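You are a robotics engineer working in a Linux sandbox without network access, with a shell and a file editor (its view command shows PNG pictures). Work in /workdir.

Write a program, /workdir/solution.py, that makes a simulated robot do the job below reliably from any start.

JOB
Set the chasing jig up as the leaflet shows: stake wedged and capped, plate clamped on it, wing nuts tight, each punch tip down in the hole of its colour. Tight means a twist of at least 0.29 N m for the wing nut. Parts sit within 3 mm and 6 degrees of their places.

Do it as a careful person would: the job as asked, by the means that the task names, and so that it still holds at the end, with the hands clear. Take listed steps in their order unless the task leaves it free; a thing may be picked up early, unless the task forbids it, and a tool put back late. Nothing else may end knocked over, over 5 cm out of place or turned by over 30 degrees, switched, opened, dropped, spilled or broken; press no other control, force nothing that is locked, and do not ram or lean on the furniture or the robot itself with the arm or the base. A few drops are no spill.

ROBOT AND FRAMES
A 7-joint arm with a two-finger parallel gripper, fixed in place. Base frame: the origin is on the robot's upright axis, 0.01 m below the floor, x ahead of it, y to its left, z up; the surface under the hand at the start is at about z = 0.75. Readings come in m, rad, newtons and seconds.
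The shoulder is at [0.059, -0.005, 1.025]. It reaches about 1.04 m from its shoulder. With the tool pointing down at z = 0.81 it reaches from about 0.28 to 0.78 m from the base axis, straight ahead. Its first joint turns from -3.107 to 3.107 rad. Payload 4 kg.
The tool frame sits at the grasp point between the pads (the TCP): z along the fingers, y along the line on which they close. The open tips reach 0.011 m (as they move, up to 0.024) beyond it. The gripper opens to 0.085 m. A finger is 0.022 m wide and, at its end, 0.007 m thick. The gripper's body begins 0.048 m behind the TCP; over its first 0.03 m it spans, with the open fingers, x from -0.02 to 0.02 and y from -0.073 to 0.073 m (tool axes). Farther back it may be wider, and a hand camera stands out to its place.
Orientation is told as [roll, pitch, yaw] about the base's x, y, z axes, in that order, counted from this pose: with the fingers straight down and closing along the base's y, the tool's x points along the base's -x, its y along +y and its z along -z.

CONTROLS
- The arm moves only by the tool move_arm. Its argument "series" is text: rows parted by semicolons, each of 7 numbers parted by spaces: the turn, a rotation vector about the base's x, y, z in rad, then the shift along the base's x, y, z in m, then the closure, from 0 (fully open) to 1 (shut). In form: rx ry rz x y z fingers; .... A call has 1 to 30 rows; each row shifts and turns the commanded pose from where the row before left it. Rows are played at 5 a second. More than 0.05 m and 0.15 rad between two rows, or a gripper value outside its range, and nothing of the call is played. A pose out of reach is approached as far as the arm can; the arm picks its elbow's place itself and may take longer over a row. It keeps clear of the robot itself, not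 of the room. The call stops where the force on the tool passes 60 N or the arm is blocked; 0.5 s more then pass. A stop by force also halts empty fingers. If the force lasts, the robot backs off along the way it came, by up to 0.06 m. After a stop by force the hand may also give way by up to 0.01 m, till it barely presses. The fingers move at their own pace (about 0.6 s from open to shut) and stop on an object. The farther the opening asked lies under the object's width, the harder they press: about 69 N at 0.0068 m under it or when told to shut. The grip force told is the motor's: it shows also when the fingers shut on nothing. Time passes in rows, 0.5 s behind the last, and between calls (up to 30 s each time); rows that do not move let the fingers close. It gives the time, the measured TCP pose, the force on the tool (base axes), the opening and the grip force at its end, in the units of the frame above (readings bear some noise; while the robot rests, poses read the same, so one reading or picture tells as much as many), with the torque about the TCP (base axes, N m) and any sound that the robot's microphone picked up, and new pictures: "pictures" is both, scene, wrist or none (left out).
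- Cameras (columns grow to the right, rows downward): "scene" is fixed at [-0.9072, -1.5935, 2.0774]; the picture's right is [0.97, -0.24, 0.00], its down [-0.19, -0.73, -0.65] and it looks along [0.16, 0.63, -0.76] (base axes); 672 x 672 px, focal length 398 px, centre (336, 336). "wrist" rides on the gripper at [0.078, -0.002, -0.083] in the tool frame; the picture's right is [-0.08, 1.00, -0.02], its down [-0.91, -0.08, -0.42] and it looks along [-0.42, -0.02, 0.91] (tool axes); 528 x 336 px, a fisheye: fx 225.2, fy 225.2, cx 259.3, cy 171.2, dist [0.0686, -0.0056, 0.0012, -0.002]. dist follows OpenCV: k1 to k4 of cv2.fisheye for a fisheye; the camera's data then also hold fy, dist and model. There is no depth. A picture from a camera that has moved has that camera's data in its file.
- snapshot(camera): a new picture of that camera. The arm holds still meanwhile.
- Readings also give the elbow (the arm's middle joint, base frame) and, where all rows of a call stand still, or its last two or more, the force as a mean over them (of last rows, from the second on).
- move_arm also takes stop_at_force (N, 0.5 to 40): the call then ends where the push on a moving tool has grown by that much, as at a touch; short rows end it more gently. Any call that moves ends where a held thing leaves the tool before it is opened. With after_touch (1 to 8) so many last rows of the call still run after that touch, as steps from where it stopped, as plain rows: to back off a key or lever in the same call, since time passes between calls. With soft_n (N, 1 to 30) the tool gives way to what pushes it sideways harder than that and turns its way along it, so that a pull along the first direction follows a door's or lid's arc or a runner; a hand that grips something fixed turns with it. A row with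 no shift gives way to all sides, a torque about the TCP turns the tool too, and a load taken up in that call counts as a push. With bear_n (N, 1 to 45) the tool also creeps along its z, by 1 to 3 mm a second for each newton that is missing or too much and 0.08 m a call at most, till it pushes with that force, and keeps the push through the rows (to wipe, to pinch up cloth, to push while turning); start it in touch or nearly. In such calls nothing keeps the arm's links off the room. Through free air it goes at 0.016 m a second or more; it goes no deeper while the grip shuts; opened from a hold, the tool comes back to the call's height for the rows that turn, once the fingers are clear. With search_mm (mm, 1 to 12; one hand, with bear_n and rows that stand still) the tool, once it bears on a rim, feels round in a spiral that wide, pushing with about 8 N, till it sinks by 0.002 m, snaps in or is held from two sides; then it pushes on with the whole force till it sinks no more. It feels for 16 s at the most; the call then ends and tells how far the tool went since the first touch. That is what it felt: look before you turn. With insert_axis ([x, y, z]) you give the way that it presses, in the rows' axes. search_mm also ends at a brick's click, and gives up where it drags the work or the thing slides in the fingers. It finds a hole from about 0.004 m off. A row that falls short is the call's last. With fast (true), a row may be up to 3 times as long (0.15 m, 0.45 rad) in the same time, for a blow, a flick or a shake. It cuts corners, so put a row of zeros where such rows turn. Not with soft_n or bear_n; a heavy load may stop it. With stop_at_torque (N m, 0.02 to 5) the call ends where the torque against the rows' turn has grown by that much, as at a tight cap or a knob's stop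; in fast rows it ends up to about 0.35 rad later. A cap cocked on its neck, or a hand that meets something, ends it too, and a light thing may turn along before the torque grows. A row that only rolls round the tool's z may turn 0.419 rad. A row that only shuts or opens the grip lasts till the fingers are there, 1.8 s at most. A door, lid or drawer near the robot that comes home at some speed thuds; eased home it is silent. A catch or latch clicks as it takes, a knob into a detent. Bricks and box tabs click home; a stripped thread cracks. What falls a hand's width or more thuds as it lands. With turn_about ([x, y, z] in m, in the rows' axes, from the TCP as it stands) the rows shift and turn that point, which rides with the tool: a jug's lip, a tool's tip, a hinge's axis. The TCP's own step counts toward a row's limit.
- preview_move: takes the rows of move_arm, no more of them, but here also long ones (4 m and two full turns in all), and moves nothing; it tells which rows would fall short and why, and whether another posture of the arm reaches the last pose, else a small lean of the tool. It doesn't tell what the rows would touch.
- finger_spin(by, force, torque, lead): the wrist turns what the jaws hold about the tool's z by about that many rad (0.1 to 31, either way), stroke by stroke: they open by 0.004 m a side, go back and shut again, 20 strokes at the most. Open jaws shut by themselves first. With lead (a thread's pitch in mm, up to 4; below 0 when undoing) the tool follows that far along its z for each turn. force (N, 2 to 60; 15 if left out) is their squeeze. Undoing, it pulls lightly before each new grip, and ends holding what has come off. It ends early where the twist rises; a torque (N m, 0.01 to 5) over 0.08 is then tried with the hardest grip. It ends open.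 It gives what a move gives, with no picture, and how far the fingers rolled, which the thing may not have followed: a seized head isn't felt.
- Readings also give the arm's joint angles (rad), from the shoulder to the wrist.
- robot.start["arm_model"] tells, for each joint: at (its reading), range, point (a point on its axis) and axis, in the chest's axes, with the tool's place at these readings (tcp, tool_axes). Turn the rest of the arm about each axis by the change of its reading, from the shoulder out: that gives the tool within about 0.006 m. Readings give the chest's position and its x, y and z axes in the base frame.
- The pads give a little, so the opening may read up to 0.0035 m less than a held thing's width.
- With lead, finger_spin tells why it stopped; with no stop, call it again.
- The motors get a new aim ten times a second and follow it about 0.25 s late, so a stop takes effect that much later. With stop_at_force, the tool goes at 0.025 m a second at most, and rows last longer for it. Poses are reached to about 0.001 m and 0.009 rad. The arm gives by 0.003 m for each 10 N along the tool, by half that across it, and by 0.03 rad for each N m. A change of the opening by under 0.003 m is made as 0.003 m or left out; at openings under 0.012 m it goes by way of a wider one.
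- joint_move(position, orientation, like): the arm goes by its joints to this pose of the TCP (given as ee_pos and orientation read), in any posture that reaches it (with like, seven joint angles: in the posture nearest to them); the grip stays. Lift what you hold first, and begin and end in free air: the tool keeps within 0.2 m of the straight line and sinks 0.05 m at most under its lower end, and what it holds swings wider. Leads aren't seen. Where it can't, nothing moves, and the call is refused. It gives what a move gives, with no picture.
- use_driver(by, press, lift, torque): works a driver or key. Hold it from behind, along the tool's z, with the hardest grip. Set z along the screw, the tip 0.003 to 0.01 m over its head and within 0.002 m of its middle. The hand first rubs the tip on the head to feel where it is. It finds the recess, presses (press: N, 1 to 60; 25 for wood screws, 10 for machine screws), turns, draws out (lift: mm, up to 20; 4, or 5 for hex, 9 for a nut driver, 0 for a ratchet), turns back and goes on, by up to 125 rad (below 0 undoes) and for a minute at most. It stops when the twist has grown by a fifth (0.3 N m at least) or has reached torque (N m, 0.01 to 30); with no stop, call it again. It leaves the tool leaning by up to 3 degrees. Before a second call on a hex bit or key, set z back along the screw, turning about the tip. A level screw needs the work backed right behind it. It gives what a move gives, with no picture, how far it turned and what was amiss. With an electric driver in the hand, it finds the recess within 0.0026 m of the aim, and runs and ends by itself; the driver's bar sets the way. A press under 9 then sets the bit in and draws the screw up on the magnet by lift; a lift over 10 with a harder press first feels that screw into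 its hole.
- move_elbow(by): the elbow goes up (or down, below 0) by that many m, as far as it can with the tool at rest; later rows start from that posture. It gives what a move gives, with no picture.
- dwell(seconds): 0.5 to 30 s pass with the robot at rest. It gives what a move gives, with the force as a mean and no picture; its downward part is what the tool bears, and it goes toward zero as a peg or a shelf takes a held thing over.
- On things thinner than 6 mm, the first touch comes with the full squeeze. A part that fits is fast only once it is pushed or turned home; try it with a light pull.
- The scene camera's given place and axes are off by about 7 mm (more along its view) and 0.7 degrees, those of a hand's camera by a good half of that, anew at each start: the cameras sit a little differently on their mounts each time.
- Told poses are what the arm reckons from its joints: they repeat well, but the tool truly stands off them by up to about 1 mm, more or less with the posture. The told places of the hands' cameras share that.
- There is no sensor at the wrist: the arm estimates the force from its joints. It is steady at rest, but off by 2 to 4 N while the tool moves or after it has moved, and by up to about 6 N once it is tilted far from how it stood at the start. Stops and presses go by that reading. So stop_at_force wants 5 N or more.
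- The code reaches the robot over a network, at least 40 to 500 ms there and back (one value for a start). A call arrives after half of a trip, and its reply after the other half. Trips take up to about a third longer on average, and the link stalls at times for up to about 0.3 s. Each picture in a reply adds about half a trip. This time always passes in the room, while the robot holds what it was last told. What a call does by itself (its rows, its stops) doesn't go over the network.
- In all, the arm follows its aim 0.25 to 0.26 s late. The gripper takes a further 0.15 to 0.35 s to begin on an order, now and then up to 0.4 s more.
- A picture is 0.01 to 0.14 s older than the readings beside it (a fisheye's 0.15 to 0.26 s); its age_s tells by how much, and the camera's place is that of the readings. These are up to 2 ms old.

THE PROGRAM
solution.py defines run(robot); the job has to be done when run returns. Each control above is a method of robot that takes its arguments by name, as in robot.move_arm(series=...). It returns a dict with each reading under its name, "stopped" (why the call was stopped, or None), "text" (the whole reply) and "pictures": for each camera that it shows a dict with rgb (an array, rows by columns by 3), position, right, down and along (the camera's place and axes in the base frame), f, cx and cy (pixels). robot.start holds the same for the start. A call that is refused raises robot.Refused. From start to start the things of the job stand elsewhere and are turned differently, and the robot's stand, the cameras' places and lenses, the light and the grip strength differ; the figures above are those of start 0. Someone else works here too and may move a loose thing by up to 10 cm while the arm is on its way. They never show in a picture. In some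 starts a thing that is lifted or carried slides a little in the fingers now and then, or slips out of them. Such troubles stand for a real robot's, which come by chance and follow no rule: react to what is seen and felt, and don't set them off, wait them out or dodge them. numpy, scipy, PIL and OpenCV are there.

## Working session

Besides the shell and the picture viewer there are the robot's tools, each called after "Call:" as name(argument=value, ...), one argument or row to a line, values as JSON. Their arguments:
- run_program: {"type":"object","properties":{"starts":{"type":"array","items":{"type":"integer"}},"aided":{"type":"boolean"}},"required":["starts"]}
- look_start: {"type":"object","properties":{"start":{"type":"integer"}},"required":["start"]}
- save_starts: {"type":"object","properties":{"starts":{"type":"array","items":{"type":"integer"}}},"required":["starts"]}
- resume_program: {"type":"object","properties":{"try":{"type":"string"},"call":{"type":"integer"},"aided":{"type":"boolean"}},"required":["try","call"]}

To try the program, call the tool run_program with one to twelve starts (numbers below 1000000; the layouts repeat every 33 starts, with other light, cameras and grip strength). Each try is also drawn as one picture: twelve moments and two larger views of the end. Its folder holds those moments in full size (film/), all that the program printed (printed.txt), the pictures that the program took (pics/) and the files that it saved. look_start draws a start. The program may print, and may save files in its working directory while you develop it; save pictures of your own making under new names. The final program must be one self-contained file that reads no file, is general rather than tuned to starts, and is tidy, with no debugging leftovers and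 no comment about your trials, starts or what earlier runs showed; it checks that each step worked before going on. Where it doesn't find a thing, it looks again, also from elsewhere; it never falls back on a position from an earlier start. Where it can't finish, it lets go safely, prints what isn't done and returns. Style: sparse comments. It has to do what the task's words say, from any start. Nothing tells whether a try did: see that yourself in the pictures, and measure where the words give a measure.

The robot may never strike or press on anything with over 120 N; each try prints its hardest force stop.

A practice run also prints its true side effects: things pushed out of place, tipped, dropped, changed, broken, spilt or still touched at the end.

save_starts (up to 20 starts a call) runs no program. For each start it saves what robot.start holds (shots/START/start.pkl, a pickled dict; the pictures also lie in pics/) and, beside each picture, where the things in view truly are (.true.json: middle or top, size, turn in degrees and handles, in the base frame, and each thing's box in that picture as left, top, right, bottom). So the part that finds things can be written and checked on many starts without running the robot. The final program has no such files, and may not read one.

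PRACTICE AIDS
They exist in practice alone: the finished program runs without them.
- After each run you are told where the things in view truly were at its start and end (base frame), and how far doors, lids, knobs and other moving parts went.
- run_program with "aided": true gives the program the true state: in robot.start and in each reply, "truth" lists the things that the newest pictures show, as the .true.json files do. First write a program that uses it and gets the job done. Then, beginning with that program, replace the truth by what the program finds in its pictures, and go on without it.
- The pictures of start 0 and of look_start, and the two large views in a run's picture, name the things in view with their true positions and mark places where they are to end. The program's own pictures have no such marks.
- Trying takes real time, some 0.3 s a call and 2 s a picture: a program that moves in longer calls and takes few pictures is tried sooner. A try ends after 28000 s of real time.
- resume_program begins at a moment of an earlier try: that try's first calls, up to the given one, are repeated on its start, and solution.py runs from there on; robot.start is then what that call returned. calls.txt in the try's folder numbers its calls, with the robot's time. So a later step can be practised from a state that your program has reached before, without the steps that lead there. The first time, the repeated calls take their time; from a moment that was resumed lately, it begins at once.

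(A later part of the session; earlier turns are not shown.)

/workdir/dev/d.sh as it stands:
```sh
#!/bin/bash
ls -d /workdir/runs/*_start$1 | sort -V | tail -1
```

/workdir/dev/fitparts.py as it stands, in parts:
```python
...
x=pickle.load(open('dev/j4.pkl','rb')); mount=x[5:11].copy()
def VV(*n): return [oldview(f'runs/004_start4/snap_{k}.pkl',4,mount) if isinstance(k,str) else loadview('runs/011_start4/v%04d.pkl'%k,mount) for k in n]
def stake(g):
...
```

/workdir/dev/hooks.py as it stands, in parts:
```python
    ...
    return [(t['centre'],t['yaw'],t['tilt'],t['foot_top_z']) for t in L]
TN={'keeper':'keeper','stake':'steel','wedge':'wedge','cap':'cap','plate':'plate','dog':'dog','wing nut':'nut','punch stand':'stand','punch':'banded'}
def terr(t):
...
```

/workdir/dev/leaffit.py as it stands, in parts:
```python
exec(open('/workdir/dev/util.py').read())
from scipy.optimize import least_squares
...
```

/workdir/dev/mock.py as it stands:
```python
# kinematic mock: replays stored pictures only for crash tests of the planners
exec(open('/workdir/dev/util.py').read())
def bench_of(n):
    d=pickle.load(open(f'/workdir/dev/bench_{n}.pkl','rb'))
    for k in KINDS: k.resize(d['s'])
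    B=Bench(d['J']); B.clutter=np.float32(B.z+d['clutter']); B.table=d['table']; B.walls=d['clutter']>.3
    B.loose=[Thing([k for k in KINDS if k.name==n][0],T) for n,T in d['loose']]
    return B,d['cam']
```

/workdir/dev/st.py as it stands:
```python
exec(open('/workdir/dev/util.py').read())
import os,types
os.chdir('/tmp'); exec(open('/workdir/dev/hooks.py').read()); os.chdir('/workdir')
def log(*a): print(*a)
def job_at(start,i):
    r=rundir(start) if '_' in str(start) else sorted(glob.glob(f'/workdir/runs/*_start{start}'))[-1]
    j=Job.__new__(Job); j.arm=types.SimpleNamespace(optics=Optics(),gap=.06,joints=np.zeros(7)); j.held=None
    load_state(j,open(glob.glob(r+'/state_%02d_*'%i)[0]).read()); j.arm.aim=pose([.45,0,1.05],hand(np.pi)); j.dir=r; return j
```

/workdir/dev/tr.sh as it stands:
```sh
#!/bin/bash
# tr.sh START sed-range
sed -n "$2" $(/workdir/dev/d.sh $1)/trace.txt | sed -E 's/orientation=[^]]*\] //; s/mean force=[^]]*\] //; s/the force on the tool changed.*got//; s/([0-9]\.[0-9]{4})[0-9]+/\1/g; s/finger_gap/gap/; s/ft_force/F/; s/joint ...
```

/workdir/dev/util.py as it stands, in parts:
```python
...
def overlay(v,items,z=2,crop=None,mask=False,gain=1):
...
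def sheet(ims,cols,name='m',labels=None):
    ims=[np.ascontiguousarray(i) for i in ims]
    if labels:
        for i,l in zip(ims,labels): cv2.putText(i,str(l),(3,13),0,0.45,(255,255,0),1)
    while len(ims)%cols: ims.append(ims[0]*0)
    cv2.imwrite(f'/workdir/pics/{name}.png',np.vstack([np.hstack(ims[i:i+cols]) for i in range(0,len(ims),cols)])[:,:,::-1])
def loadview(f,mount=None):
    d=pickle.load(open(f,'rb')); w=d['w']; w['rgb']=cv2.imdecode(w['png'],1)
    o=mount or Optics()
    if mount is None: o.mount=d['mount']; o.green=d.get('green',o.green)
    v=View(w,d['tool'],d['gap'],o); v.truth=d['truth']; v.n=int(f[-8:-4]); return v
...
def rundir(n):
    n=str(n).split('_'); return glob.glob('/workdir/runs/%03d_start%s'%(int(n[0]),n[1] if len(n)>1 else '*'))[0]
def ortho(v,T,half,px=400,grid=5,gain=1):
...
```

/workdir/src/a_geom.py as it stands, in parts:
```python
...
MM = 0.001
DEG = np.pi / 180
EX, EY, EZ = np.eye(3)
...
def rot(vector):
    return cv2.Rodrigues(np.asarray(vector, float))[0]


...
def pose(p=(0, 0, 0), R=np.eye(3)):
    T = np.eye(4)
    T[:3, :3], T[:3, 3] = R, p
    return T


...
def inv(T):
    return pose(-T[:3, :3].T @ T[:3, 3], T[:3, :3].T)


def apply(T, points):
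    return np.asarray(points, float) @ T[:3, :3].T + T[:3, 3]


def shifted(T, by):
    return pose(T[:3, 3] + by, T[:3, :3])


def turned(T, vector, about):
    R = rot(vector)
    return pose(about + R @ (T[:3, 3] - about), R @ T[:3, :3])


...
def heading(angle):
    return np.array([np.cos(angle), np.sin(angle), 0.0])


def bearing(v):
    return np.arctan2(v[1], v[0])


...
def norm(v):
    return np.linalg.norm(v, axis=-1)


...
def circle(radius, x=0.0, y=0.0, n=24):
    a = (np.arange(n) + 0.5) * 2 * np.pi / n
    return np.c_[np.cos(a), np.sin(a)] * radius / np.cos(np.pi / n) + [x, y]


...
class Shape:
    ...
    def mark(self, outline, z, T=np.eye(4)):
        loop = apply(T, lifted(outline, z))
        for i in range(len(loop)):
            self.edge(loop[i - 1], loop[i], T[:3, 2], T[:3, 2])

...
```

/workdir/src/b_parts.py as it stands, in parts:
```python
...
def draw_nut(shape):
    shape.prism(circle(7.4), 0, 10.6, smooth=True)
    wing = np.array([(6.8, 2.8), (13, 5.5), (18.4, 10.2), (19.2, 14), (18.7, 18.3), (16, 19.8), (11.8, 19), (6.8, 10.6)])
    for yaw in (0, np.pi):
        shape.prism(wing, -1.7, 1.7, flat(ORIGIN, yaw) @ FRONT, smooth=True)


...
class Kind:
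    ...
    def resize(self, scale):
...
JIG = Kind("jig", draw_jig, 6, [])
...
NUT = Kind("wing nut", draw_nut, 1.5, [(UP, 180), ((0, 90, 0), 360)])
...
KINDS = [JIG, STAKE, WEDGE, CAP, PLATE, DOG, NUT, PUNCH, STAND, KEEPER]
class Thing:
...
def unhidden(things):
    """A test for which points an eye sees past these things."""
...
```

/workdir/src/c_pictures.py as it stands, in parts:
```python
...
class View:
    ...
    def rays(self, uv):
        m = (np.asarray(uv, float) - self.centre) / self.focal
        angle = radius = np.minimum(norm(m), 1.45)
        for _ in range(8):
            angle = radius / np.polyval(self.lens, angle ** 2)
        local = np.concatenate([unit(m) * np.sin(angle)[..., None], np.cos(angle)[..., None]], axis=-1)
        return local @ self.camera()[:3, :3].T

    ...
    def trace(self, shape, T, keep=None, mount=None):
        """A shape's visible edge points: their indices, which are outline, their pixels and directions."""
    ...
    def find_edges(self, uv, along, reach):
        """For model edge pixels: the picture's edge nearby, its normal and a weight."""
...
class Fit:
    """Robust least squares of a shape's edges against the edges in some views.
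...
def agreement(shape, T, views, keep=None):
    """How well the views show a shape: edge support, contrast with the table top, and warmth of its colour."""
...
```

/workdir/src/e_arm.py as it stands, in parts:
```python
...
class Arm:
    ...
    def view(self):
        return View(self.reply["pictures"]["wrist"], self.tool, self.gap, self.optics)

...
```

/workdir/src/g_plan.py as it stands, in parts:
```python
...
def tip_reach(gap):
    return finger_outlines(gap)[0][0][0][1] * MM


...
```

View /workdir/pics/m.png

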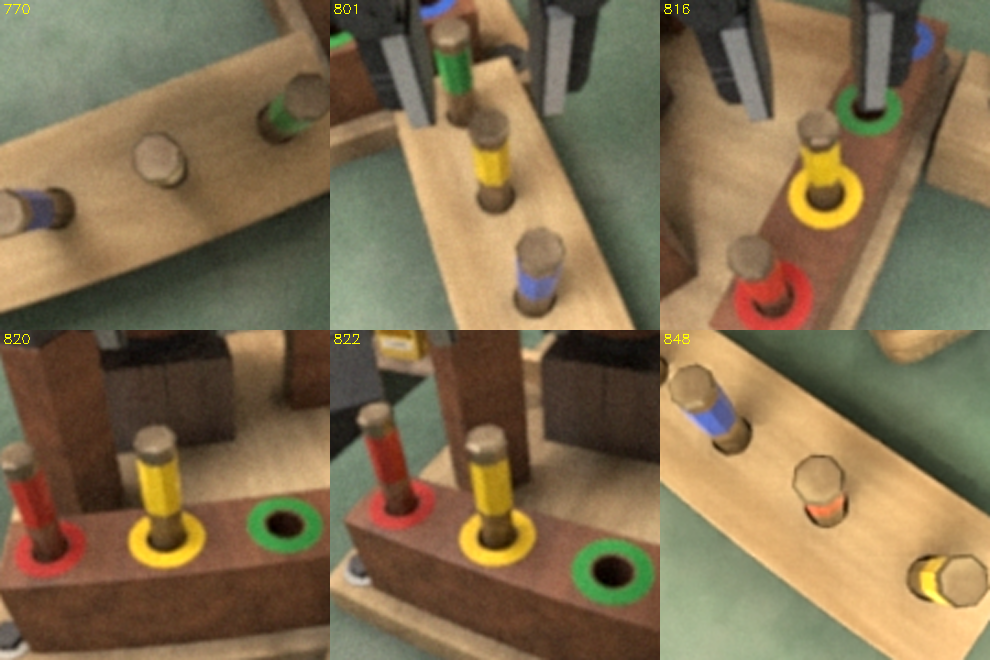

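```bash
cd /workdir && awk -F'[][]' '$2>=197 && $2<=262' runs/029_start7/log.txt | cut -c1-150; dev/tr.sh 7 '208,212p' 260; echo; awk -F'[][]' '$2>=530 && $2<=550' runs/029_start7/log.txt | cut -c1-170; echo; grep -h "reseat" runs/029_start*/log.txt | cut -c1-140 | sed -E 's/ +/ /g' | sort -k3,3 | awk '{$2=""; print}' | sed 's/wing nut/nut/; s/| err//'
```

```text
[197] plate at 0.91 [ 0.5  1.3 -0. ] | err [ 0.8 -0.1  0.7] yaw 17.5 tilt 0 
[197] ===== dog 1 t 443.4 cpu 26
[201] inspect dog 1.16 | err [-0.5  0.4  0.7] yaw 0.5 tilt 0 
[201] plan dog inf
[201]   detour righted 3.1
[207] hover dog 1.15 [0.2 0.4 0. ] | err [-0.3  0.8  0.7] yaw -0.5 tilt 0 
[210] gripped dog -11.7 0.1 lean 12
[212] TROUBLE the dog was not gripped
[217] inspect dog 0.25 | err [-6.3 -0.8  0.7] yaw 0.1 tilt 0 
[217] TROUBLE the dog is not where it was
[220] again dog 1.12 | err [-0.1 -0.2  0.8] yaw 1.6 tilt 0 
[222] inspect dog 1.16 | err [-0.6 -0.1  0.8] yaw 0.3 tilt 0 
[222] plan dog inf
[222]   detour righted 3.76
[228] hover dog 1.16 [ 0.5  0.4 -0. ] | err [-0.1  0.2  0.8] yaw 0.1 tilt 0 
[231] gripped dog -12.1 0.1 lean 10
[233] TROUBLE the dog was not gripped
[238] inspect dog 0.27 | err [ 7.7 15.3  0.8] yaw 20.3 tilt 0 
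[238] TROUBLE the dog is not where it was
[241] again dog 1.16 | err [0.5 0.3 0.8] yaw -0.8 tilt 0 
[243] inspect dog 1.2 | err [0.8 0.  0.8] yaw -0.7 tilt 0 
[243] plan dog 2.34
[249] hover dog 1.15 [-0.7 -0.3  0. ] | err [ 0.1 -0.3  0.8] yaw 0.2 tilt 0 
[252] gripped dog 0.1 65.6 lean 0
[253] ref [-0.4  0.3 -0. ] | err [0.1 0.2 0.6] yaw 0.6 tilt 0 
[258] reseat dog 0.79 0.85 [-0.1 -0.1  0.7] [-0.  -0.4  0. ] | err [ 0.  -0.4  0.6] yaw 0.5 tilt 0  gap 0.0
[258] jig shift [-0.1  0.2  0. ] 0.69
[261] pressed 0.3 [ 0.5 -0.3  0.3] [-1.  -0.2  4.8]
208 move_arm {'stop_at_force': 9, 'n': 2, 'd': [5.3, 0.8, -64.5], 'g': 32.9} -> ee_pos=[0.2195, 0.2538, 0.7649] F=[-1.5, 0.9, 1.0] torque=[-0.07, -0.22, -0.05] gap=0.0331 g=0.0 q=[0.855, 0.627, -0.456, 2.438, 1.511, 0.445, -1.018] joints allow=[5.061, -4.014]
209 move_arm {'n': 1, 'd': [1.0, 0.0, 0.0], 'g': 32.9} -> ee_pos=[0.2216, 0.2535, 0.7651] F=[-1.8, 0.1, 1.0] torque=[-0.01, -0.11, -0.06] gap=0.0331 g=0.1 q=[0.85, 0.625, -0.454, 2.436, 1.511, 0.443, -1.011] joints allow=[5.061, -4.014]
210 move_arm {'n': 1, 'd': [0.0, 0.0, 0.0], 'g': 10.9} -> ee_pos=[0.221, 0.2536, 0.7669] F=[-3.2, -0.1, 5.0] torque=[0.03, -0.12, -0.15] gap=0.0112 g=0.1 q=[0.85, 0.62, -0.456, 2.438, 1.504, 0.445, -1.005] joints allow=[5.061, -4.014]
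211 move_arm {'n': 1, 'd': [0.0, 0.0, 0.0], 'g': 32.9} -> ee_pos=[0.2211, 0.2537, 0.767] F=[-2.0, 0.1, 0.4] torque=[-0.01, -0.12, -0.17] gap=0.0331 g=0.3 q=[0.848, 0.618, -0.457, 2.436, 1.497, 0.445, -0.998] joints allow=[5.061, -4.014]
212 move_arm {'n': 2, 'd': [-5.1, -0.6, 64.5], 'g': 32.9} -> ee_pos=[0.2164, 0.2529, 0.8298] F=[-1.2, 0.6, 1.3] torque=[-0.24, 0.0, -0.08] gap=0.0331 g=0.0 q=[0.557, 0.489, -0.848, 2.381, 1.079, 0.641, -0.602] joints allow=[3.665, -4.014]

[535] twists [0, 0, 0.15, 0.11, 0.24, 0.16, -0.19, -0.17, -0.36, -0.27, -0.17, -0.02, 0.3, 0.32, 0.3, 0.29, 0.66, 0.48, 0.53, 0.48]
[538] on stud 0.7 [ 0.  -0.   0.5] | err [-0.   0.2  0.6] yaw 0.4 tilt 0 
[538] TROUBLE the wing nut is not tight
[540] on stud 0.62 [ 0.1 -0.1  0.6] | err [0.  0.1 0.6] yaw 0.4 tilt 0 
[544] stroke 1.7 False -0.42 15.5 [ 0.944 -0.239]
[547] twists [0, 0, 0.36, 0.89, 1.01]
[550] on stud 0.65 [ 0.  -0.1  0.3] | err [-0.   0.1  0.4] yaw 0.4 tilt 0 
[550] ===== wing nut 2 on t 1225.3 cpu 51

[113]  cap 0.84 0.84 [ 0.4 -0.4 -0.3] [ 0. -1.2 -0. ]  [ 0.4 0.6 -1. ] yaw -11.0 tilt 0 gap 0.0
[117]  cap 0.82 0.72 [-0.7 1.1 -0.5] [-0. -5.4 0. ]  [ 0.3 -0.2 -1. ] yaw 22.4 tilt 0 gap 0.0
[132]  cap 0.86 0.89 [ 0.4 -0.2 -1. ] [ 0. -0.1 -0. ]  [-0.3 -0.5 0.2] yaw -21.2 tilt 0 gap 0.0
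[174]  dog 0.89 0.82 [-0. -0.1 -0.2] [ 0. -1.1 -0.1]  [-0.4 0.3 -0.1] yaw 0.6 tilt 0 gap 0.0
[188]  dog 0.73 0.87 [-1.3 -1.1 -1. ] [ 0. -1.9 0.1]  [ 0.7 -0. 1. ] yaw 0.4 tilt 1 gap 0.0
[196]  dog 0.81 0.92 [ 0.9 -0.1 -0.9] [-0. -1.3 0. ]  [-0.7 0.7 -0. ] yaw -0.5 tilt 0 gap 0.0
[211]  dog 0.81 0.73 [ 0.5 -0.3 0.5] [-0. -0.1 0.1]  [ 0.8 -1.3 0.1] yaw 0.3 tilt 0 gap 0.0
[218]  dog 0.72 0.93 [-0.4 1.2 -1. ] [-0. -2.3 0.1]  [ 0.2 -0.5 0.4] yaw -0.2 tilt 0 gap 0.0
[232]  dog 0.81 0.96 [-0. 0.7 -0.4] [ 0. -2. 0.1]  [ 0.1 -0.5 -0.3] yaw 0.1 tilt 0 gap 0.0
[258]  dog 0.79 0.85 [-0.1 -0.1 0.7] [-0. -0.4 0. ]  [ 0. -0.4 0.6] yaw 0.5 tilt 0 gap 0.0
[279]  dog 0.79 0.81 [ 0.9 -0.3 1.5] [0.1 0.6 0.1]  [ 1. -0.7 0.5] yaw -0.5 tilt 0 gap 0.0
[309]  dog 0.85 0.87 [-0.2 -0.2 -0.1] [ 0. -1.3 -0.2]  [ 0.7 -0.4 0.3] yaw -0.3 tilt 0 gap 0.0
[326]  dog 0.68 0.87 [-0.2 1. 2.2] [-0. 0.6 -0.1]  [0. 0.5 0.1] yaw -0.6 tilt 0 gap 0.0
[334]  dog 0.8 0.83 [0.1 0.9 1.1] [0. 1. 0.1]  [-0.4 2. 1.7] yaw -0.6 tilt 1 gap 0.0
[341]  dog 0.87 0.87 [-0.1 0.9 0.4] [-0. 0.9 0. ]  [-0.4 1.3 2.6] yaw 0.1 tilt 0 gap 0.0
[368]  dog 0.79 0.86 [-0.3 0.5 1.5] [-0. 0.3 -0. ]  [0.1 1.1 0.7] yaw 0.5 tilt 0 gap 0.0
[755]  punch 0.57 0.63 [0.2 0.6 0.2] [ 0.3 -1.3 0. ]  [-0.4 0.8 -0.4] yaw 40.4 tilt 0 red gap 0.0
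[810]  punch 0.67 0.69 [ 0.4 -0. 0.8] [ 0.3 -0. -0. ]  [-1.2 -0.2 -0.2] yaw 16.1 tilt 0 yel gap 0.0
[56]  stake 0.39 0.83 [-0.2 0. -2.5] [ 0.2 -0.6 -0.3]  [-0.3 1. -1.2] yaw -0.6 tilt 0 gap 0.0
[59]  stake 0.78 0.76 [0.3 1.5 1. ] [-0.2 4.7 0.4]  [ 0.9 0.6 -1.3] yaw 0.4 tilt 0 gap 0.0
[59]  stake 0.85 0.85 [ 0.2 -0.2 -0.3] [0.1 0.4 0. ]  [ 0.4 -0.3 -1.1] yaw 0.1 tilt 0 gap 0.0
[102]  wedge 0.66 0.9 [-1.4 -0.3 -6.4] [-0.1 -0.9 -0.4]  [-0.6 -1.8 4.5] yaw 0.2 tilt 1 gap 0.0
[80]  wedge 0.93 0.95 [ 0.1 0.2 -0.2] [-0.1 0.1 0.1]  [-0.8 -0.2 -0.2] yaw -0.3 tilt 0 gap 0.0
[81]  wedge 0.91 1.0 [ 0.3 0.9 -4.1] [-0.1 -0.6 -0.1]  [ 0.1 -1.8 3.5] yaw 0.1 tilt 1 gap 0.0
[85]  wedge 0.86 0.96 [ 0.1 -0.1 -1.4] [ 0. -1.2 0.1]  [-0.9 -1.1 -0.3] yaw 0.4 tilt 0 gap 0.0
[242]  nut 0.29 0.53 [-0.8 1.3 -4.3] [-0.1 8.3 0.1]  [ 0.3 -0.8 -2.8] yaw 2.4 tilt 15 gap 0.0
[259]  nut 0.73 0.75 [ 0.1 -0.5 -1.1] [-0. -1.9 0.1]  [-0.8 -0.6 -0.6] yaw -0.6 tilt 90 gap 0.0
[265]  nut 0.54 0.64 [ 0.2 -0.1 0.3] [ 0.1 2. -0.1]  [ 0. 0.3 -0.1] yaw -1.0 tilt 0 gap 0.0
[305]  nut 0.74 0.76 [ 0.2 0.5 -0.3] [ 0. -2.8 -0.1]  [-1.6 -0.8 -0.1] yaw 2.0 tilt 31 gap -0.5
[331]  nut 0.58 0.57 [ -1.3 2.5 -15.2] [ 0.1 6.7 -0.2]  [-0.9 -0.8 -2.7] yaw -0.6 tilt 16 gap 0.0
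[352]  nut 0.67 0.69 [ 0.5 -0.2 -0.6] [-0. 2.6 -0. ]  [-1. -0.8 0.4] yaw 0.6 tilt 0 gap 0.0
[361]  nut 0.4 0.48 [ 0.7 1.2 -11. ] [0. 7.9 0. ]  [ 1.8 2.8 -0.4] yaw -12.8 tilt 90 gap 0.0
[392]  nut 0.57 0.67 [0.4 1.1 1.6] [ 0.1 -6.8 -0.1]  [-0.2 -0.4 0.1] yaw 1.1 tilt 90 gap 0.0
[431]  nut 0.37 0.49 [-0.6 0.6 -0.7] [-0. -4.9 -0.1]  [ 1.1 -0.2 -0.8] yaw -1.9 tilt 0 gap 0.0
[434]  nut 0.59 0.52 [-1.2 2.1 -7.8] [-0.1 5.5 0. ]  [ 0.1 -1.5 -1.4] yaw -1.0 tilt 15 gap 0.0
[449]  nut 0.38 0.62 [-0.2 0.2 -5.3] [-0.1 2.5 0. ]  [-0.5 0.5 1. ] yaw -0.1 tilt 5 gap 0.0
[453]  nut 0.54 0.52 [ 3.1 -2.9 -6.3] [ 0. -21.3 -0.2]  [ 0.4 -0.5 -0.4] yaw -2.5 tilt 15 gap 0.0
[464]  nut 0.61 0.6 [ 0.4 -0.2 -3.6] [ 0.1 -11. -0. ]  [ 0.4 -0.9 -0.1] yaw -0.3 tilt 1 gap 0.0
[568]  nut 0.52 0.56 [-0.1 -0.6 0.9] [-0.1 -0.8 0.1]  [ 0.2 -1. 1.2] yaw 1.1 tilt 89 gap 0.0
[584]  nut 0.57 0.74 [-0.1 -1.7 -2.8] [-0.1 4.5 0.2]  [0.2 1.5 1.6] yaw 0.2 tilt 90 gap 0.0
[593]  nut 0.39 0.4 [ 0. -0.1 -0.1] [-0. 4.8 0. ]  [-0.1 -0.4 -0.5] yaw 5.1 tilt 1 gap 0.0
[606]  nut 0.25 0.6 [-0.7 -1.1 1.9] [ 0.1 -17.4 -0.1]  [-1.8 -0.2 -0.3] yaw -0.0 tilt 46 gap 0.0
[612]  nut 0.56 0.52 [-1. 1.2 -3.5] [ 0.1 4.7 -0.1]  [-0.2 -0.2 -0.2] yaw -0.3 tilt 0 gap 0.0
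[632]  nut 0.31 0.74 [ 0.3 -0.1 -2. ] [-0.1 26.7 -0. ]  [-0.8 0.4 0.8] yaw 0.0 tilt 121 gap 0.0
[644]  nut 0.55 0.64 [-1.2 -1.1 -1.1] [ 0. -2.1 -0. ]  [-0.2 0.8 -1.6] yaw -1.2 tilt 1 gap 0.0
[652]  nut 0.67 0.78 [-0.1 0.3 -0. ] [-0.1 1.9 0.1]  [-0.5 1.3 1.2] yaw -0.9 tilt 121 gap 0.0
[663]  nut 0.64 0.75 [-0.9 0.7 1.3] [ 0.1 2.6 -0. ]  [ 0.3 0.2 -1.4] yaw -1.4 tilt 1 gap 0.0
[671]  nut 0.73 0.71 [-0.1 0.6 -0.3] [0. 0.4 0. ]  [-0.5 -1.4 1. ] yaw -3.6 tilt 121 gap 0.0
[691]  nut 0.65 0.67 [-0. -0.4 -0.9] [-0.1 0.6 0.1]  [-1. 1. 2.3] yaw -5.3 tilt 121 gap 0.0
[706]  nut 0.61 0.53 [ 0.9 1.3 -14.8] [-0.1 7.5 0.2]  [ 1. 0.3 -0.9] yaw 4.2 tilt 15 gap 0.0
[711]  nut 0.52 0.59 [ 0.1 0.6 -0. ] [-0.1 1.7 0.1]  [-0.1 -2. 1.4] yaw -3.9 tilt 121 gap 0.0
[729]  nut 0.63 0.62 [ 1.2 -3.3 -7.6] [ -0. -12.5 0.1]  [0.2 0.3 0.3] yaw 0.2 tilt 0 gap 0.0
[731]  nut 0.34 0.41 [-0. -0.3 -0.9] [-0. -4. 0.1]  [ 0.8 -0.2 1.9] yaw -5.7 tilt 120 gap 0.0
[751]  nut 0.5 0.62 [0.2 0.3 0.5] [-0.1 -3.4 -0. ]  [-1.6 -1.2 0.9] yaw -2.2 tilt 120 gap 0.0
[771]  nut 0.51 0.75 [ 0.1 2.2 -0.8] [-0.1 15.3 0.2]  [-0.8 -0.8 1.9] yaw -3.4 tilt 121 gap 0.0
[792]  nut 0.32 0.55 [-0.2 2.5 -9.6] [0.1 3.3 0.1]  [-0.3 -0.4 2.5] yaw 6.5 tilt 120 gap 0.0
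```

```bash
cd /workdir && cat > dev/cases.py <<'E'
exec(open('/workdir/dev/util.py').read())
import os,types
K={k.name:k for k in KINDS}
def cases(pat):
    out=[]
    for f in sorted(glob.glob(f'/workdir/runs/{pat}/c[0-9]*.pkl')):
        c=types.SimpleNamespace(**pickle.load(open(f,'rb'))); c.dir=os.path.dirname(f); c.name=c.dir.split('/')[-1].replace('start','')+':%d'%c.n
        if c.ref: out.append(c)
    return out
_s=[None]
def load(c):
    if _s[0]!=c.s:
        for k in KINDS: k.resize(c.s)
        _s[0]=c.s
    return K[c.kind],loadview(c.dir+'/v%04d.pkl'%c.ref[0]),loadview(c.dir+'/v%04d.pkl'%c.n),unhidden([Thing(K[n],T) for n,T in c.others])
E
cat > /tmp/a.py <<'E'
exec(open('/workdir/dev/cases.py').read())
ims=[];L=[]
for c in cases('029*'):
    if c.n in (242,449,331,102,326,56):
        k,a,b,keep=load(c)
        for v,h in ((a,c.ref[1]),(b,c.ref[1])):
            ims.append(overlay(v,[(k.shape,v.tool@h,1)],2.2,(apply(v.tool@h,k.middle),60),gain=1.3)); L.append(c.name)
sheet(ims,4,labels=L)
E
python3 /tmp/a.py; grep -B4 -A3 "reseat wedge" runs/029_start{1,3}/log.txt | cut -d: -f2- | cut -c1-150 | sed 's/runs.*log.txt-//'
```

```text
[70]   detour righted 4.37
[73] hover wedge 1.2 [0.6 0.4 0. ] | err [ 0.2 -0.7 -0.8] yaw -0.3 tilt 0 
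[75] gripped wedge 0.1 91.0 lean 12
[76] ref [-0.8  0.4  0.1] | err [ 0.8 -1.8  3.2] yaw -0.6 tilt 11 
[81] reseat wedge 0.91 1.0 [ 0.3  0.9 -4.1] [-0.1 -0.6 -0.1] | err [ 0.1 -1.8  3.5] yaw 0.1 tilt 1  gap 0.0
[83] set down 4.7
[87] inspect wedge 1.21 | err [-0.3 -1.5  3.6] yaw 0.3 tilt 0 
[89]   slant | err [-0.  -1.   3.6] yaw 0.3 tilt 0  roll 0
[89] plan wedge 0.68
[93] hover wedge 1.17 [ 0.3  0.2 -0. ] | err [ 0.2 -0.8  3.6] yaw 0.3 tilt 0 
[95] gripped wedge 0.1 90.8 lean 0
[96] ref [-0.7  0.6  0. ] | err [ 0.2 -1.7  4. ] yaw 0.0 tilt 0 
[102] reseat wedge 0.66 0.9 [-1.4 -0.3 -6.4] [-0.1 -0.9 -0.4] | err [-0.6 -1.8  4.5] yaw 0.2 tilt 1  gap 0.0
[102]    SLID | err [-2.  -2.1 -1.9] yaw 0.6 tilt 1 
[102] jig shift [-0.8 -0.7  0. ] 0.92
[105] pressed -1.7 [ 1.1  1.2 -1.2] [-2.8 -0.7 -2.3]
--
[68] plan wedge 0.65
[71] hover wedge 1.21 [0.8 0.1 0. ] | err [-0.1 -0.4 -0.1] yaw -0.5 tilt 0 
[73] gripped wedge 0.1 48.3 lean 0
[74] ref [-0.1  0.  -0. ] | err [-0.5 -0.5  0.1] yaw -0.4 tilt 0 
[80] reseat wedge 0.93 0.95 [ 0.1  0.2 -0.2] [-0.1  0.1  0.1] | err [-0.8 -0.2 -0.2] yaw -0.3 tilt 0  gap 0.0
[80] jig shift [-0.2 -0.3  0. ] 0.94
[83] pressed -0.9 [1.1 0.1 0.2] [-1.7  0.2 -0.3]
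[85] ===== wedge home t 206.7 cpu 23
```

View /workdir/pics/m.png

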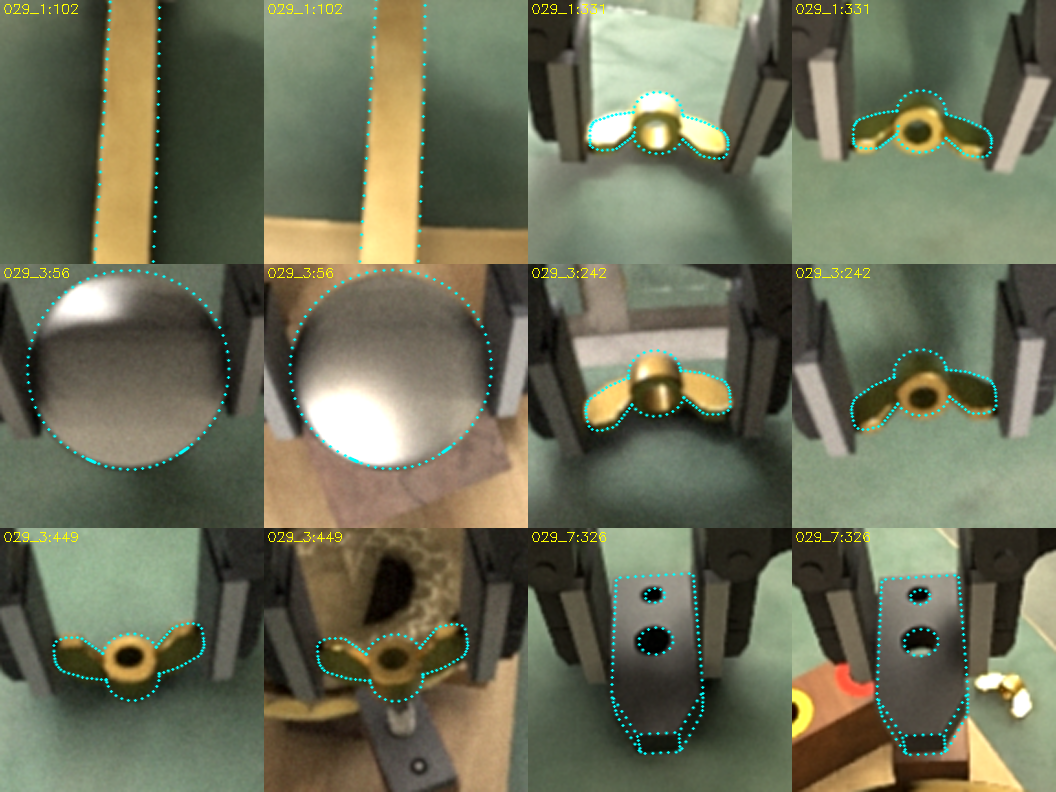

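```bash
cd /workdir && cat > /tmp/a.py <<'E'
exec(open('/workdir/dev/cases.py').read())
import copy
def draw_nut2(shape):
    draw_nut(shape); shape.mark(circle(3.3,n=14),10.6); shape.mark(circle(7.4,n=24),10.6)
if 'n2' in sys.argv: NUT.draw=draw_nut2
def imprint(shape,T,view,keep):
    index,_,uv,along=view.trace(shape,T,keep)
    found,_,weight=view.find_edges(uv,along,2.5)
    good=weight>0.3
    new=copy.copy(shape); new.points=shape.points.copy()
    d=norm(apply(T,shape.points[index[good]])-view.eye)
    new.points[index[good]]=apply(inv(T),view.eye+view.rays(found[good])*d[:,None])
    return new
def seen(shape,view,guess,spread,reaches,keep):
    pads=apply(view.tool,EZ*(tip_reach(view.gap)-0.005)); axes=rot(EZ*(bearing(view.tool[:3,1])-np.pi/2))
    place=lambda x: shifted(turned(view.tool@guess,axes@x[3:],pads),axes@x[:3])
    f=Fit(shape,[view],place,np.zeros(6),np.multiply(spread,[MM]*3+[DEG]*3),reaches,keep)
    return agreement(shape,f.T,[view],keep)[0],f.quality,inv(view.tool)@f.T
R=collections.defaultdict(list)
for c in cases('029*'):
    k,a,b,keep=load(c)
    h=seen(k.shape,a,c.ref[1],(0.7,0.4,0.05,0.1,0.1,1.5),(4,3,2),None)[2]
    row=[]
    for sh in (k.shape,imprint(k.shape,a.tool@h,a,None)):
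        for off in (0,0.004):
            h0=shifted(h,b.tool[2,:3]*off)
            s0=seen(sh,b,h0,(0.5,)*6,(3,2),keep)
            s1=max((seen(sh,b,shifted(h0,-b.tool[2,:3]*sag),(0.7,0.3,3,0.3,4,0.3),(6,4,3,2),keep) for sag in (0,0.003,0.006,0.009)),key=lambda p:p[0]+p[1])
            d=b.tool[:3,:3]@apply(s1[2]-h,k.middle)/MM
            row+=[s1[0]-s0[0],s1[1]-s0[1],norm(d)]
    R[c.kind].append(row)
    if max(row[0]+row[1],row[6]+row[7])>0.25: print(c.name,c.kind,np.round(row,2))
for k,r in R.items():
    r=np.array(r); print(k,len(r)); print(np.percentile(r,[10,50,90],axis=0).round(2))
E
python3 /tmp/a.py; python3 /tmp/a.py n2 | grep -A3 "nut"
```

```text
029_1:606 wing nut [0.08 0.25 2.95 0.17 0.09 2.17 0.03 0.1  0.3  0.03 0.04 0.59]
029_1:792 wing nut [ 0.18  0.14  2.51  0.69  0.41  2.25  0.29 -0.2   3.36  0.51  0.23  3.01]
029_3:56 stake [0.06 0.32 2.52 0.27 0.42 2.8  0.07 0.17 4.2  0.08 0.04 1.94]
stake 3
[[-0.01 -0.03  0.38  0.18  0.23  0.37 -0.   -0.02  0.25  0.09  0.07  0.27]
 [ 0.   -0.01  0.43  0.19  0.27  0.4   0.    0.    0.4   0.12  0.21  0.41]
 [ 0.05  0.26  2.1   0.26  0.39  2.32  0.06  0.13  3.44  0.16  0.34  1.64]]
wedge 4
[[0.   0.01 0.58 0.03 0.22 0.54 0.   0.   0.45 0.01 0.11 0.46]
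 [0.01 0.06 2.5  0.05 0.4  2.4  0.   0.02 1.12 0.06 0.29 1.02]
 [0.06 0.08 6.07 0.14 0.5  4.5  0.07 0.05 3.46 0.14 0.4  1.59]]
cap 3
[[-0.   -0.02  0.22  0.33  0.5   0.37 -0.    0.    0.29  0.35  0.63  0.35]
 [-0.    0.    0.28  0.37  0.59  0.66 -0.    0.    0.51  0.45  0.75  0.59]
 [ 0.02  0.02  1.23  0.44  0.72  1.16  0.01  0.03  1.14  0.49  0.79  1.04]]
dog 13
[[-0.    0.    0.24  0.02  0.13  0.28 -0.   -0.01  0.11  0.09  0.27  0.1 ]
 [-0.    0.03  0.43  0.07  0.32  0.55  0.    0.    0.32  0.21  0.39  0.33]
 [ 0.    0.1   0.97  0.35  0.55  1.23  0.    0.02  0.51  0.47  0.61  0.55]]
wing nut 31
[[-0.04 -0.04  0.22 -0.    0.08  0.25 -0.   -0.02  0.18  0.    0.14  0.16]
 [-0.    0.03  0.55  0.23  0.28  0.55  0.    0.    0.6   0.27  0.33  0.46]
 [ 0.03  0.11  2.51  0.46  0.46  2.17  0.02  0.06  1.98  0.51  0.66  1.22]]
punch 2
[[ 0.   -0.04  0.58  0.05  0.04  0.72  0.02  0.03  1.74  0.08  0.11  0.97]
 [ 0.   -0.02  0.65  0.06  0.04  0.83  0.02  0.04  6.13  0.1   0.13  1.07]
 [ 0.   -0.01  0.73  0.07  0.05  0.94  0.02  0.04 10.53  0.11  0.14  1.17]]
029_1:606 wing nut [0.13 0.12 0.81 0.18 0.1  0.7  0.03 0.03 0.27 0.01 0.19 1.83]
029_1:792 wing nut [ 0.18  0.14  2.51  0.69  0.41  2.25  0.29 -0.2   3.36  0.51  0.23  3.01]
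029_3:56 stake [0.06 0.32 2.52 0.27 0.42 2.8  0.07 0.17 4.2  0.08 0.04 1.94]
stake 3
[[-0.01 -0.03  0.38  0.18  0.23  0.37 -0.   -0.02  0.25  0.09  0.07  0.27]
--
wing nut 31
[[-0.01 -0.02  0.15  0.01  0.05  0.32 -0.   -0.01  0.27  0.01  0.14  0.19]
 [ 0.    0.05  0.55  0.27  0.23  0.7   0.    0.    0.56  0.29  0.43  0.45]
 [ 0.06  0.12  2.    0.43  0.44  2.27  0.01  0.05  1.98  0.48  0.7   1.83]]
```

```bash
cd /workdir && cat dev/plantest.py dev/stock.py; cat > /tmp/a.py <<'E'
exec(open('/workdir/dev/util.py').read())
ims=[];L=[]
for r,n in (('29_7',201),('29_7',207),('29_1',68),('29_1',73)):
    v=loadview(rundir(r)+'/v%04d.pkl'%n)
    ims.append(overlay(v,[],1,gain=1.2)); L.append(n)
sheet(ims,2,labels=L)
E
ls runs/029_start1/v00[67]*; python3 /tmp/a.py
```

```text
exec(open('/workdir/dev/mock.py').read())
out=[]
def log(*a): out.append(a)
for n in sys.argv[1:]:
    B,cam=bench_of(n); j=Job.__new__(Job); j.bench=B; j.camera=cam; j.shunned=[]; j.held=None; line=[]; t0=time.time()
    S=[(STAKE,spun(j.seat(0,0,STAKE_SEAT),(0,np.pi)),-EZ),(WEDGE,[j.seat(-34,0,45)],B.jig[:3,0]),(CAP,spun(j.seat(0,0,CAP_SEAT),ALL_ROUND),-EZ),(PLATE,spun(j.seat(0,0,PLATE_SEAT),ALL_ROUND),-EZ)]
    S+=[(DOG,[j.seat(STUD,0,POST_TOP,p)],-EZ) for p in POSTS]+[(NUT,spun(j.seat(STUD,0,STUD_TOP-3,p),ALL_ROUND),-EZ) for p in POSTS]+[(PUNCH,spun(j.seat(*h,PUNCH_SEAT),ALL_ROUND),-EZ) for h in HOLES]
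    for k,goals,way in S:
        th=min((t for t in B.loose if t.kind is k),key=lambda t:norm(t.middle-goals[0][:3,3])); s=k.name[:3]
        for i in range(3):
            out.clear()
            try: g,T,fin=j.plan(th,goals,way)
            except Trouble as e: s+=' FAIL'; T=goals[0]; break
            s+=' %s%.1f/%d'%('' if fin else out[-1][1][0].upper(),out[-1][2],round(lean(g.tool)/DEG))+('' if fin else '>%d'%round(lean(T@inv(g.hold))/DEG)); th.T=T if fin or T[2,2]<.5 else resting(k,rot(EZ*yaw_of(T)),np.r_[T[:2,3],B.z])
            th.moves+=1
            if fin: break
        th.T=T; B.loose.remove(th); B.placed.append(th); line+=[s]*(len(s)>11 or 'FAIL' in s or float(s[4:7])>3.2)
    print(n,round(time.time()-t0),'s:',', '.join(line),flush=True)
exec(open('/workdir/dev/util.py').read())
for r in SURVEYS[int(sys.argv[1])::2]:
    V,J,s=survey_run(r); TT=alltruth(V,int(r[3:])); t=time.time(); B=Bench(J)
    B.take_stock(V[:9],{k:3 if k in (DOG,NUT) else 1 for k in KINDS})
    print(r,round(time.time()-t),len(B.loose),[(x.kind.name,x.middle.round(3),round(x.score,2)) for x in B.loose if norm(nearest(TT,x.kind,x.middle)[1])>.004])
    keep=unhidden([])
    rings=[colour_at(apply(J,lifted(circle(10.5,x,y,8),RACK_TOP)*JIG.mm),best_views(V,apply(J,np.r_[x,y,70]*MM),8),unhidden(B.placed)) for x,y in HOLES]
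    bands={nearest(TT,PUNCH,p.middle)[0]['name'][0]:colour_at(apply(p.T,np.outer([72,76,80],EZ)*JIG.mm),[v for v in best_views(V,p.middle,8) if unit(v.eye-p.middle)[2]<.85],unhidden(B.others(p))) for p in B.loose if p.kind is PUNCH}

    H=np.maximum(B.clutter,B.relief(B.others()))-B.z
    pickle.dump(dict(J=J,s=s,clutter=(B.clutter-B.z).astype(np.float16),table=B.table,loose=[(x.kind.name,x.T) for x in B.loose],cam=inv(V[0].tool)@V[0].camera()),open(f'dev/bench_{r[3:]}.pkl','wb'))
    im=np.dstack([np.sqrt(np.clip(H,0,1)/.34)*255]*3); im[...,1]+=40*B.table; im=np.clip(im,0,255).astype(np.uint8)
    G=apply(J,level_grid(np.zeros(3),.8,.004))[120:350]; c=B.cells(G)[...,::-1].astype(np.float32)
    cv2.imwrite(f'pics/h_{r[3:]}.png',cv2.remap(im,c,None,0)[::-1,::-1])
runs/029_start1/v0065.pkl
runs/029_start1/v0068.pkl
runs/029_start1/v0070.pkl
runs/029_start1/v0073.pkl
runs/029_start1/v0076.pkl
```

View /workdir/pics/m.png

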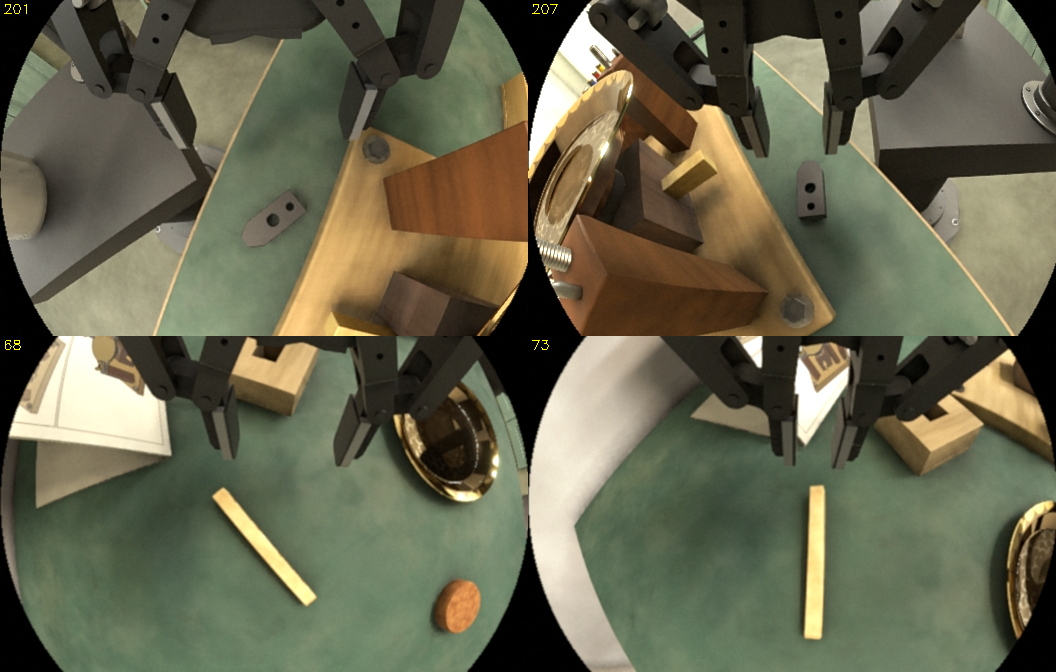

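```bash
cd /workdir && cat > /tmp/a.py <<'E'
exec(open('/workdir/dev/st.py').read())
ims=[];L=[]
for r,n,col in (('29_3',820,'yellow'),('29_3',822,'red'),('29_3',822,'yellow'),('29_3',801,'blue'),('29_3',801,'yellow'),('29_3',816,'yellow')):
    j=job_at(r,15); v=loadview(rundir(r)+'/v%04d.pkl'%n)
    t=[x for x in v.truth if col in x['name'] and 'banded' in x['name']][0]
    c=np.array(t['centre']); e=heading(bearing(v.eye-c)); s=JIG.mm/MM
    T=pose(c+EZ*(70-47.25)*JIG.mm+e*5.9*JIG.mm,np.c_[np.cross(EZ,e),EZ,e]*s)
    ims.append(ortho(v,T,35,420,5,1.3)[:,130:290]); L.append(n)
sheet(ims,6,labels=L)
E
python3 /tmp/a.py
```

```text
(no output)
```

View /workdir/pics/m.png

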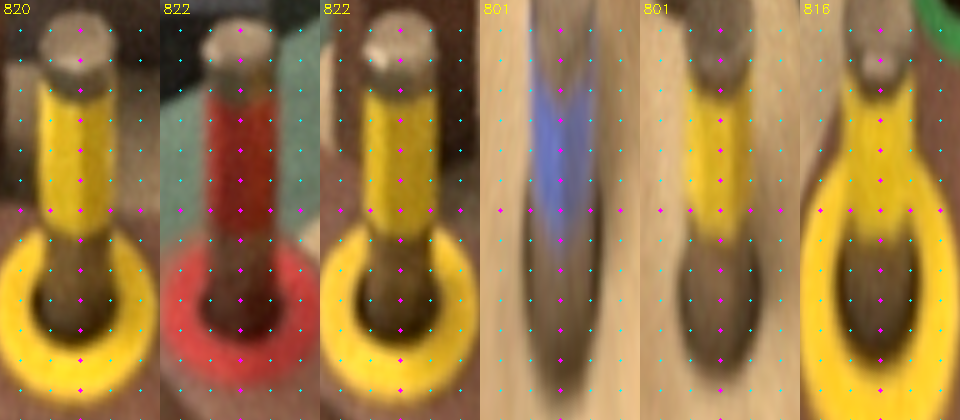

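```bash
cd /workdir && for d in runs/029_start{1,3,7}; do for n in $(grep "twists" $d/log.txt | sed -E 's/\[([0-9]+)\].*/\1/'); do sed -n "$((n-2)),$((n+2))p" $d/trace.txt | grep -o "torque=\[[^]]*\]" | sed -E 's/.*, ([-0-9.]+)\]/\1/' | tr '\n' ' '; echo; done; done; for k in inspect hover confirm again; do for t in stake wedge cap plate dog "wing nut"; do echo "$k $t: $(cat runs/02[5-9]*/log.txt | grep -o "$k $t [0-9.]*" | awk '{print $NF}' | sort -n | tr '\n' ' ' | cut -c1-150)"; done; done | grep -v ": $"; cat runs/029*/log.txt | grep -A2 "plan wing nut inf" | grep detour | awk '{printf "%s %s; ", substr($3,1,1), $4}'; ls runs/029_start3 | grep -v "^[vdcs]"; cat runs/029_start3/printed.txt | head
```

```text
0.55 0.78 0.93 0.1 -0.02 
0.27 0.64 0.97 0.01 0.07 
0.49 1.01 1.0 0.04 -0.07 
0.44 0.82 0.72 0.12 -0.07 
0.35 0.62 0.79 0.04 -0.16 
0.48 0.53 0.48 -0.24 -0.25 
0.36 0.89 1.01 -0.13 -0.34 
0.51 0.72 0.81 -0.37 -0.32 
0.51 0.79 0.83 -0.28 -0.29 
inspect stake: 0.02 1.31 1.35 1.37 
inspect wedge: 1.18 1.21 1.34 1.42 
inspect cap: 1.31 1.35 1.35 
inspect plate: 1.19 1.2 1.25 1.28 1.28 1.29 1.35 
inspect dog: 0.25 0.27 1.04 1.06 1.12 1.13 1.16 1.16 1.19 1.2 1.2 1.2 1.21 1.21 1.23 1.24 
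inspect wing nut: 0.04 0.09 0.13 0.18 0.2 0.26 0.28 0.35 0.56 0.67 0.72 0.83 0.86 0.88 0.88 0.89 0.9 0.93 0.94 0.95 0.96 0.96 0.96 0.97 0.99 0.99 0.99 1.0 1.01 1.02 1.0
hover stake: 0.95 1.14 1.25 
hover wedge: 1.17 1.2 1.21 1.43 
hover cap: 1.29 1.36 1.38 
hover plate: 0.88 1.12 1.13 1.22 1.3 
hover dog: dog 1.12 1.14 1.15 1.15 1.15 1.15 1.15 1.15 1.16 1.18 1.19 1.22 1.25 
hover wing nut: 0.64 0.78 0.8 0.8 0.82 0.85 0.9 0.92 0.93 0.94 0.95 0.96 0.97 0.97 0.97 0.98 1.0 1.02 1.03 1.03 1.03 1.04 1.04 1.05 1.06 1.06 1.07 1.08 1.08 1.09 1.1 
confirm stake: 0.72 0.76 0.8 
confirm wedge: 0.48 0.71 0.86 
confirm cap: 0.75 0.81 0.84 
confirm dog: 0.63 0.65 0.68 0.71 0.75 0.75 0.86 0.9 1.03 
again dog: 1.12 1.16 1.2 
again wing nut: 0.85 0.88 0.91 0.94 0.97 0.98 1.02 1.04 1.04 1.09 
r 8.47; c 2.12; r 2.89; r 4.19; r 4.33; r 3.2; c 2.3; r 2.97; r 2.67; r 4.96; c 0.39; c 0.48; c 0.21; c 0.14; c 0.22; c 0.14; c 0.26; c 0.32; c 0.38; r 4.16; r 4.82; c 2.84; r 2.93; r 3.14; r 2.93; r 2.93; r 4.05; r 6.52; c 0.99; r 5.03; r 2.93; r 2.94; c 1.62; r 2.91; r 5.58; r 3.0; r 2.67; r 3.34; film
film.png
log.txt
pics
printed.txt
trace.txt
```

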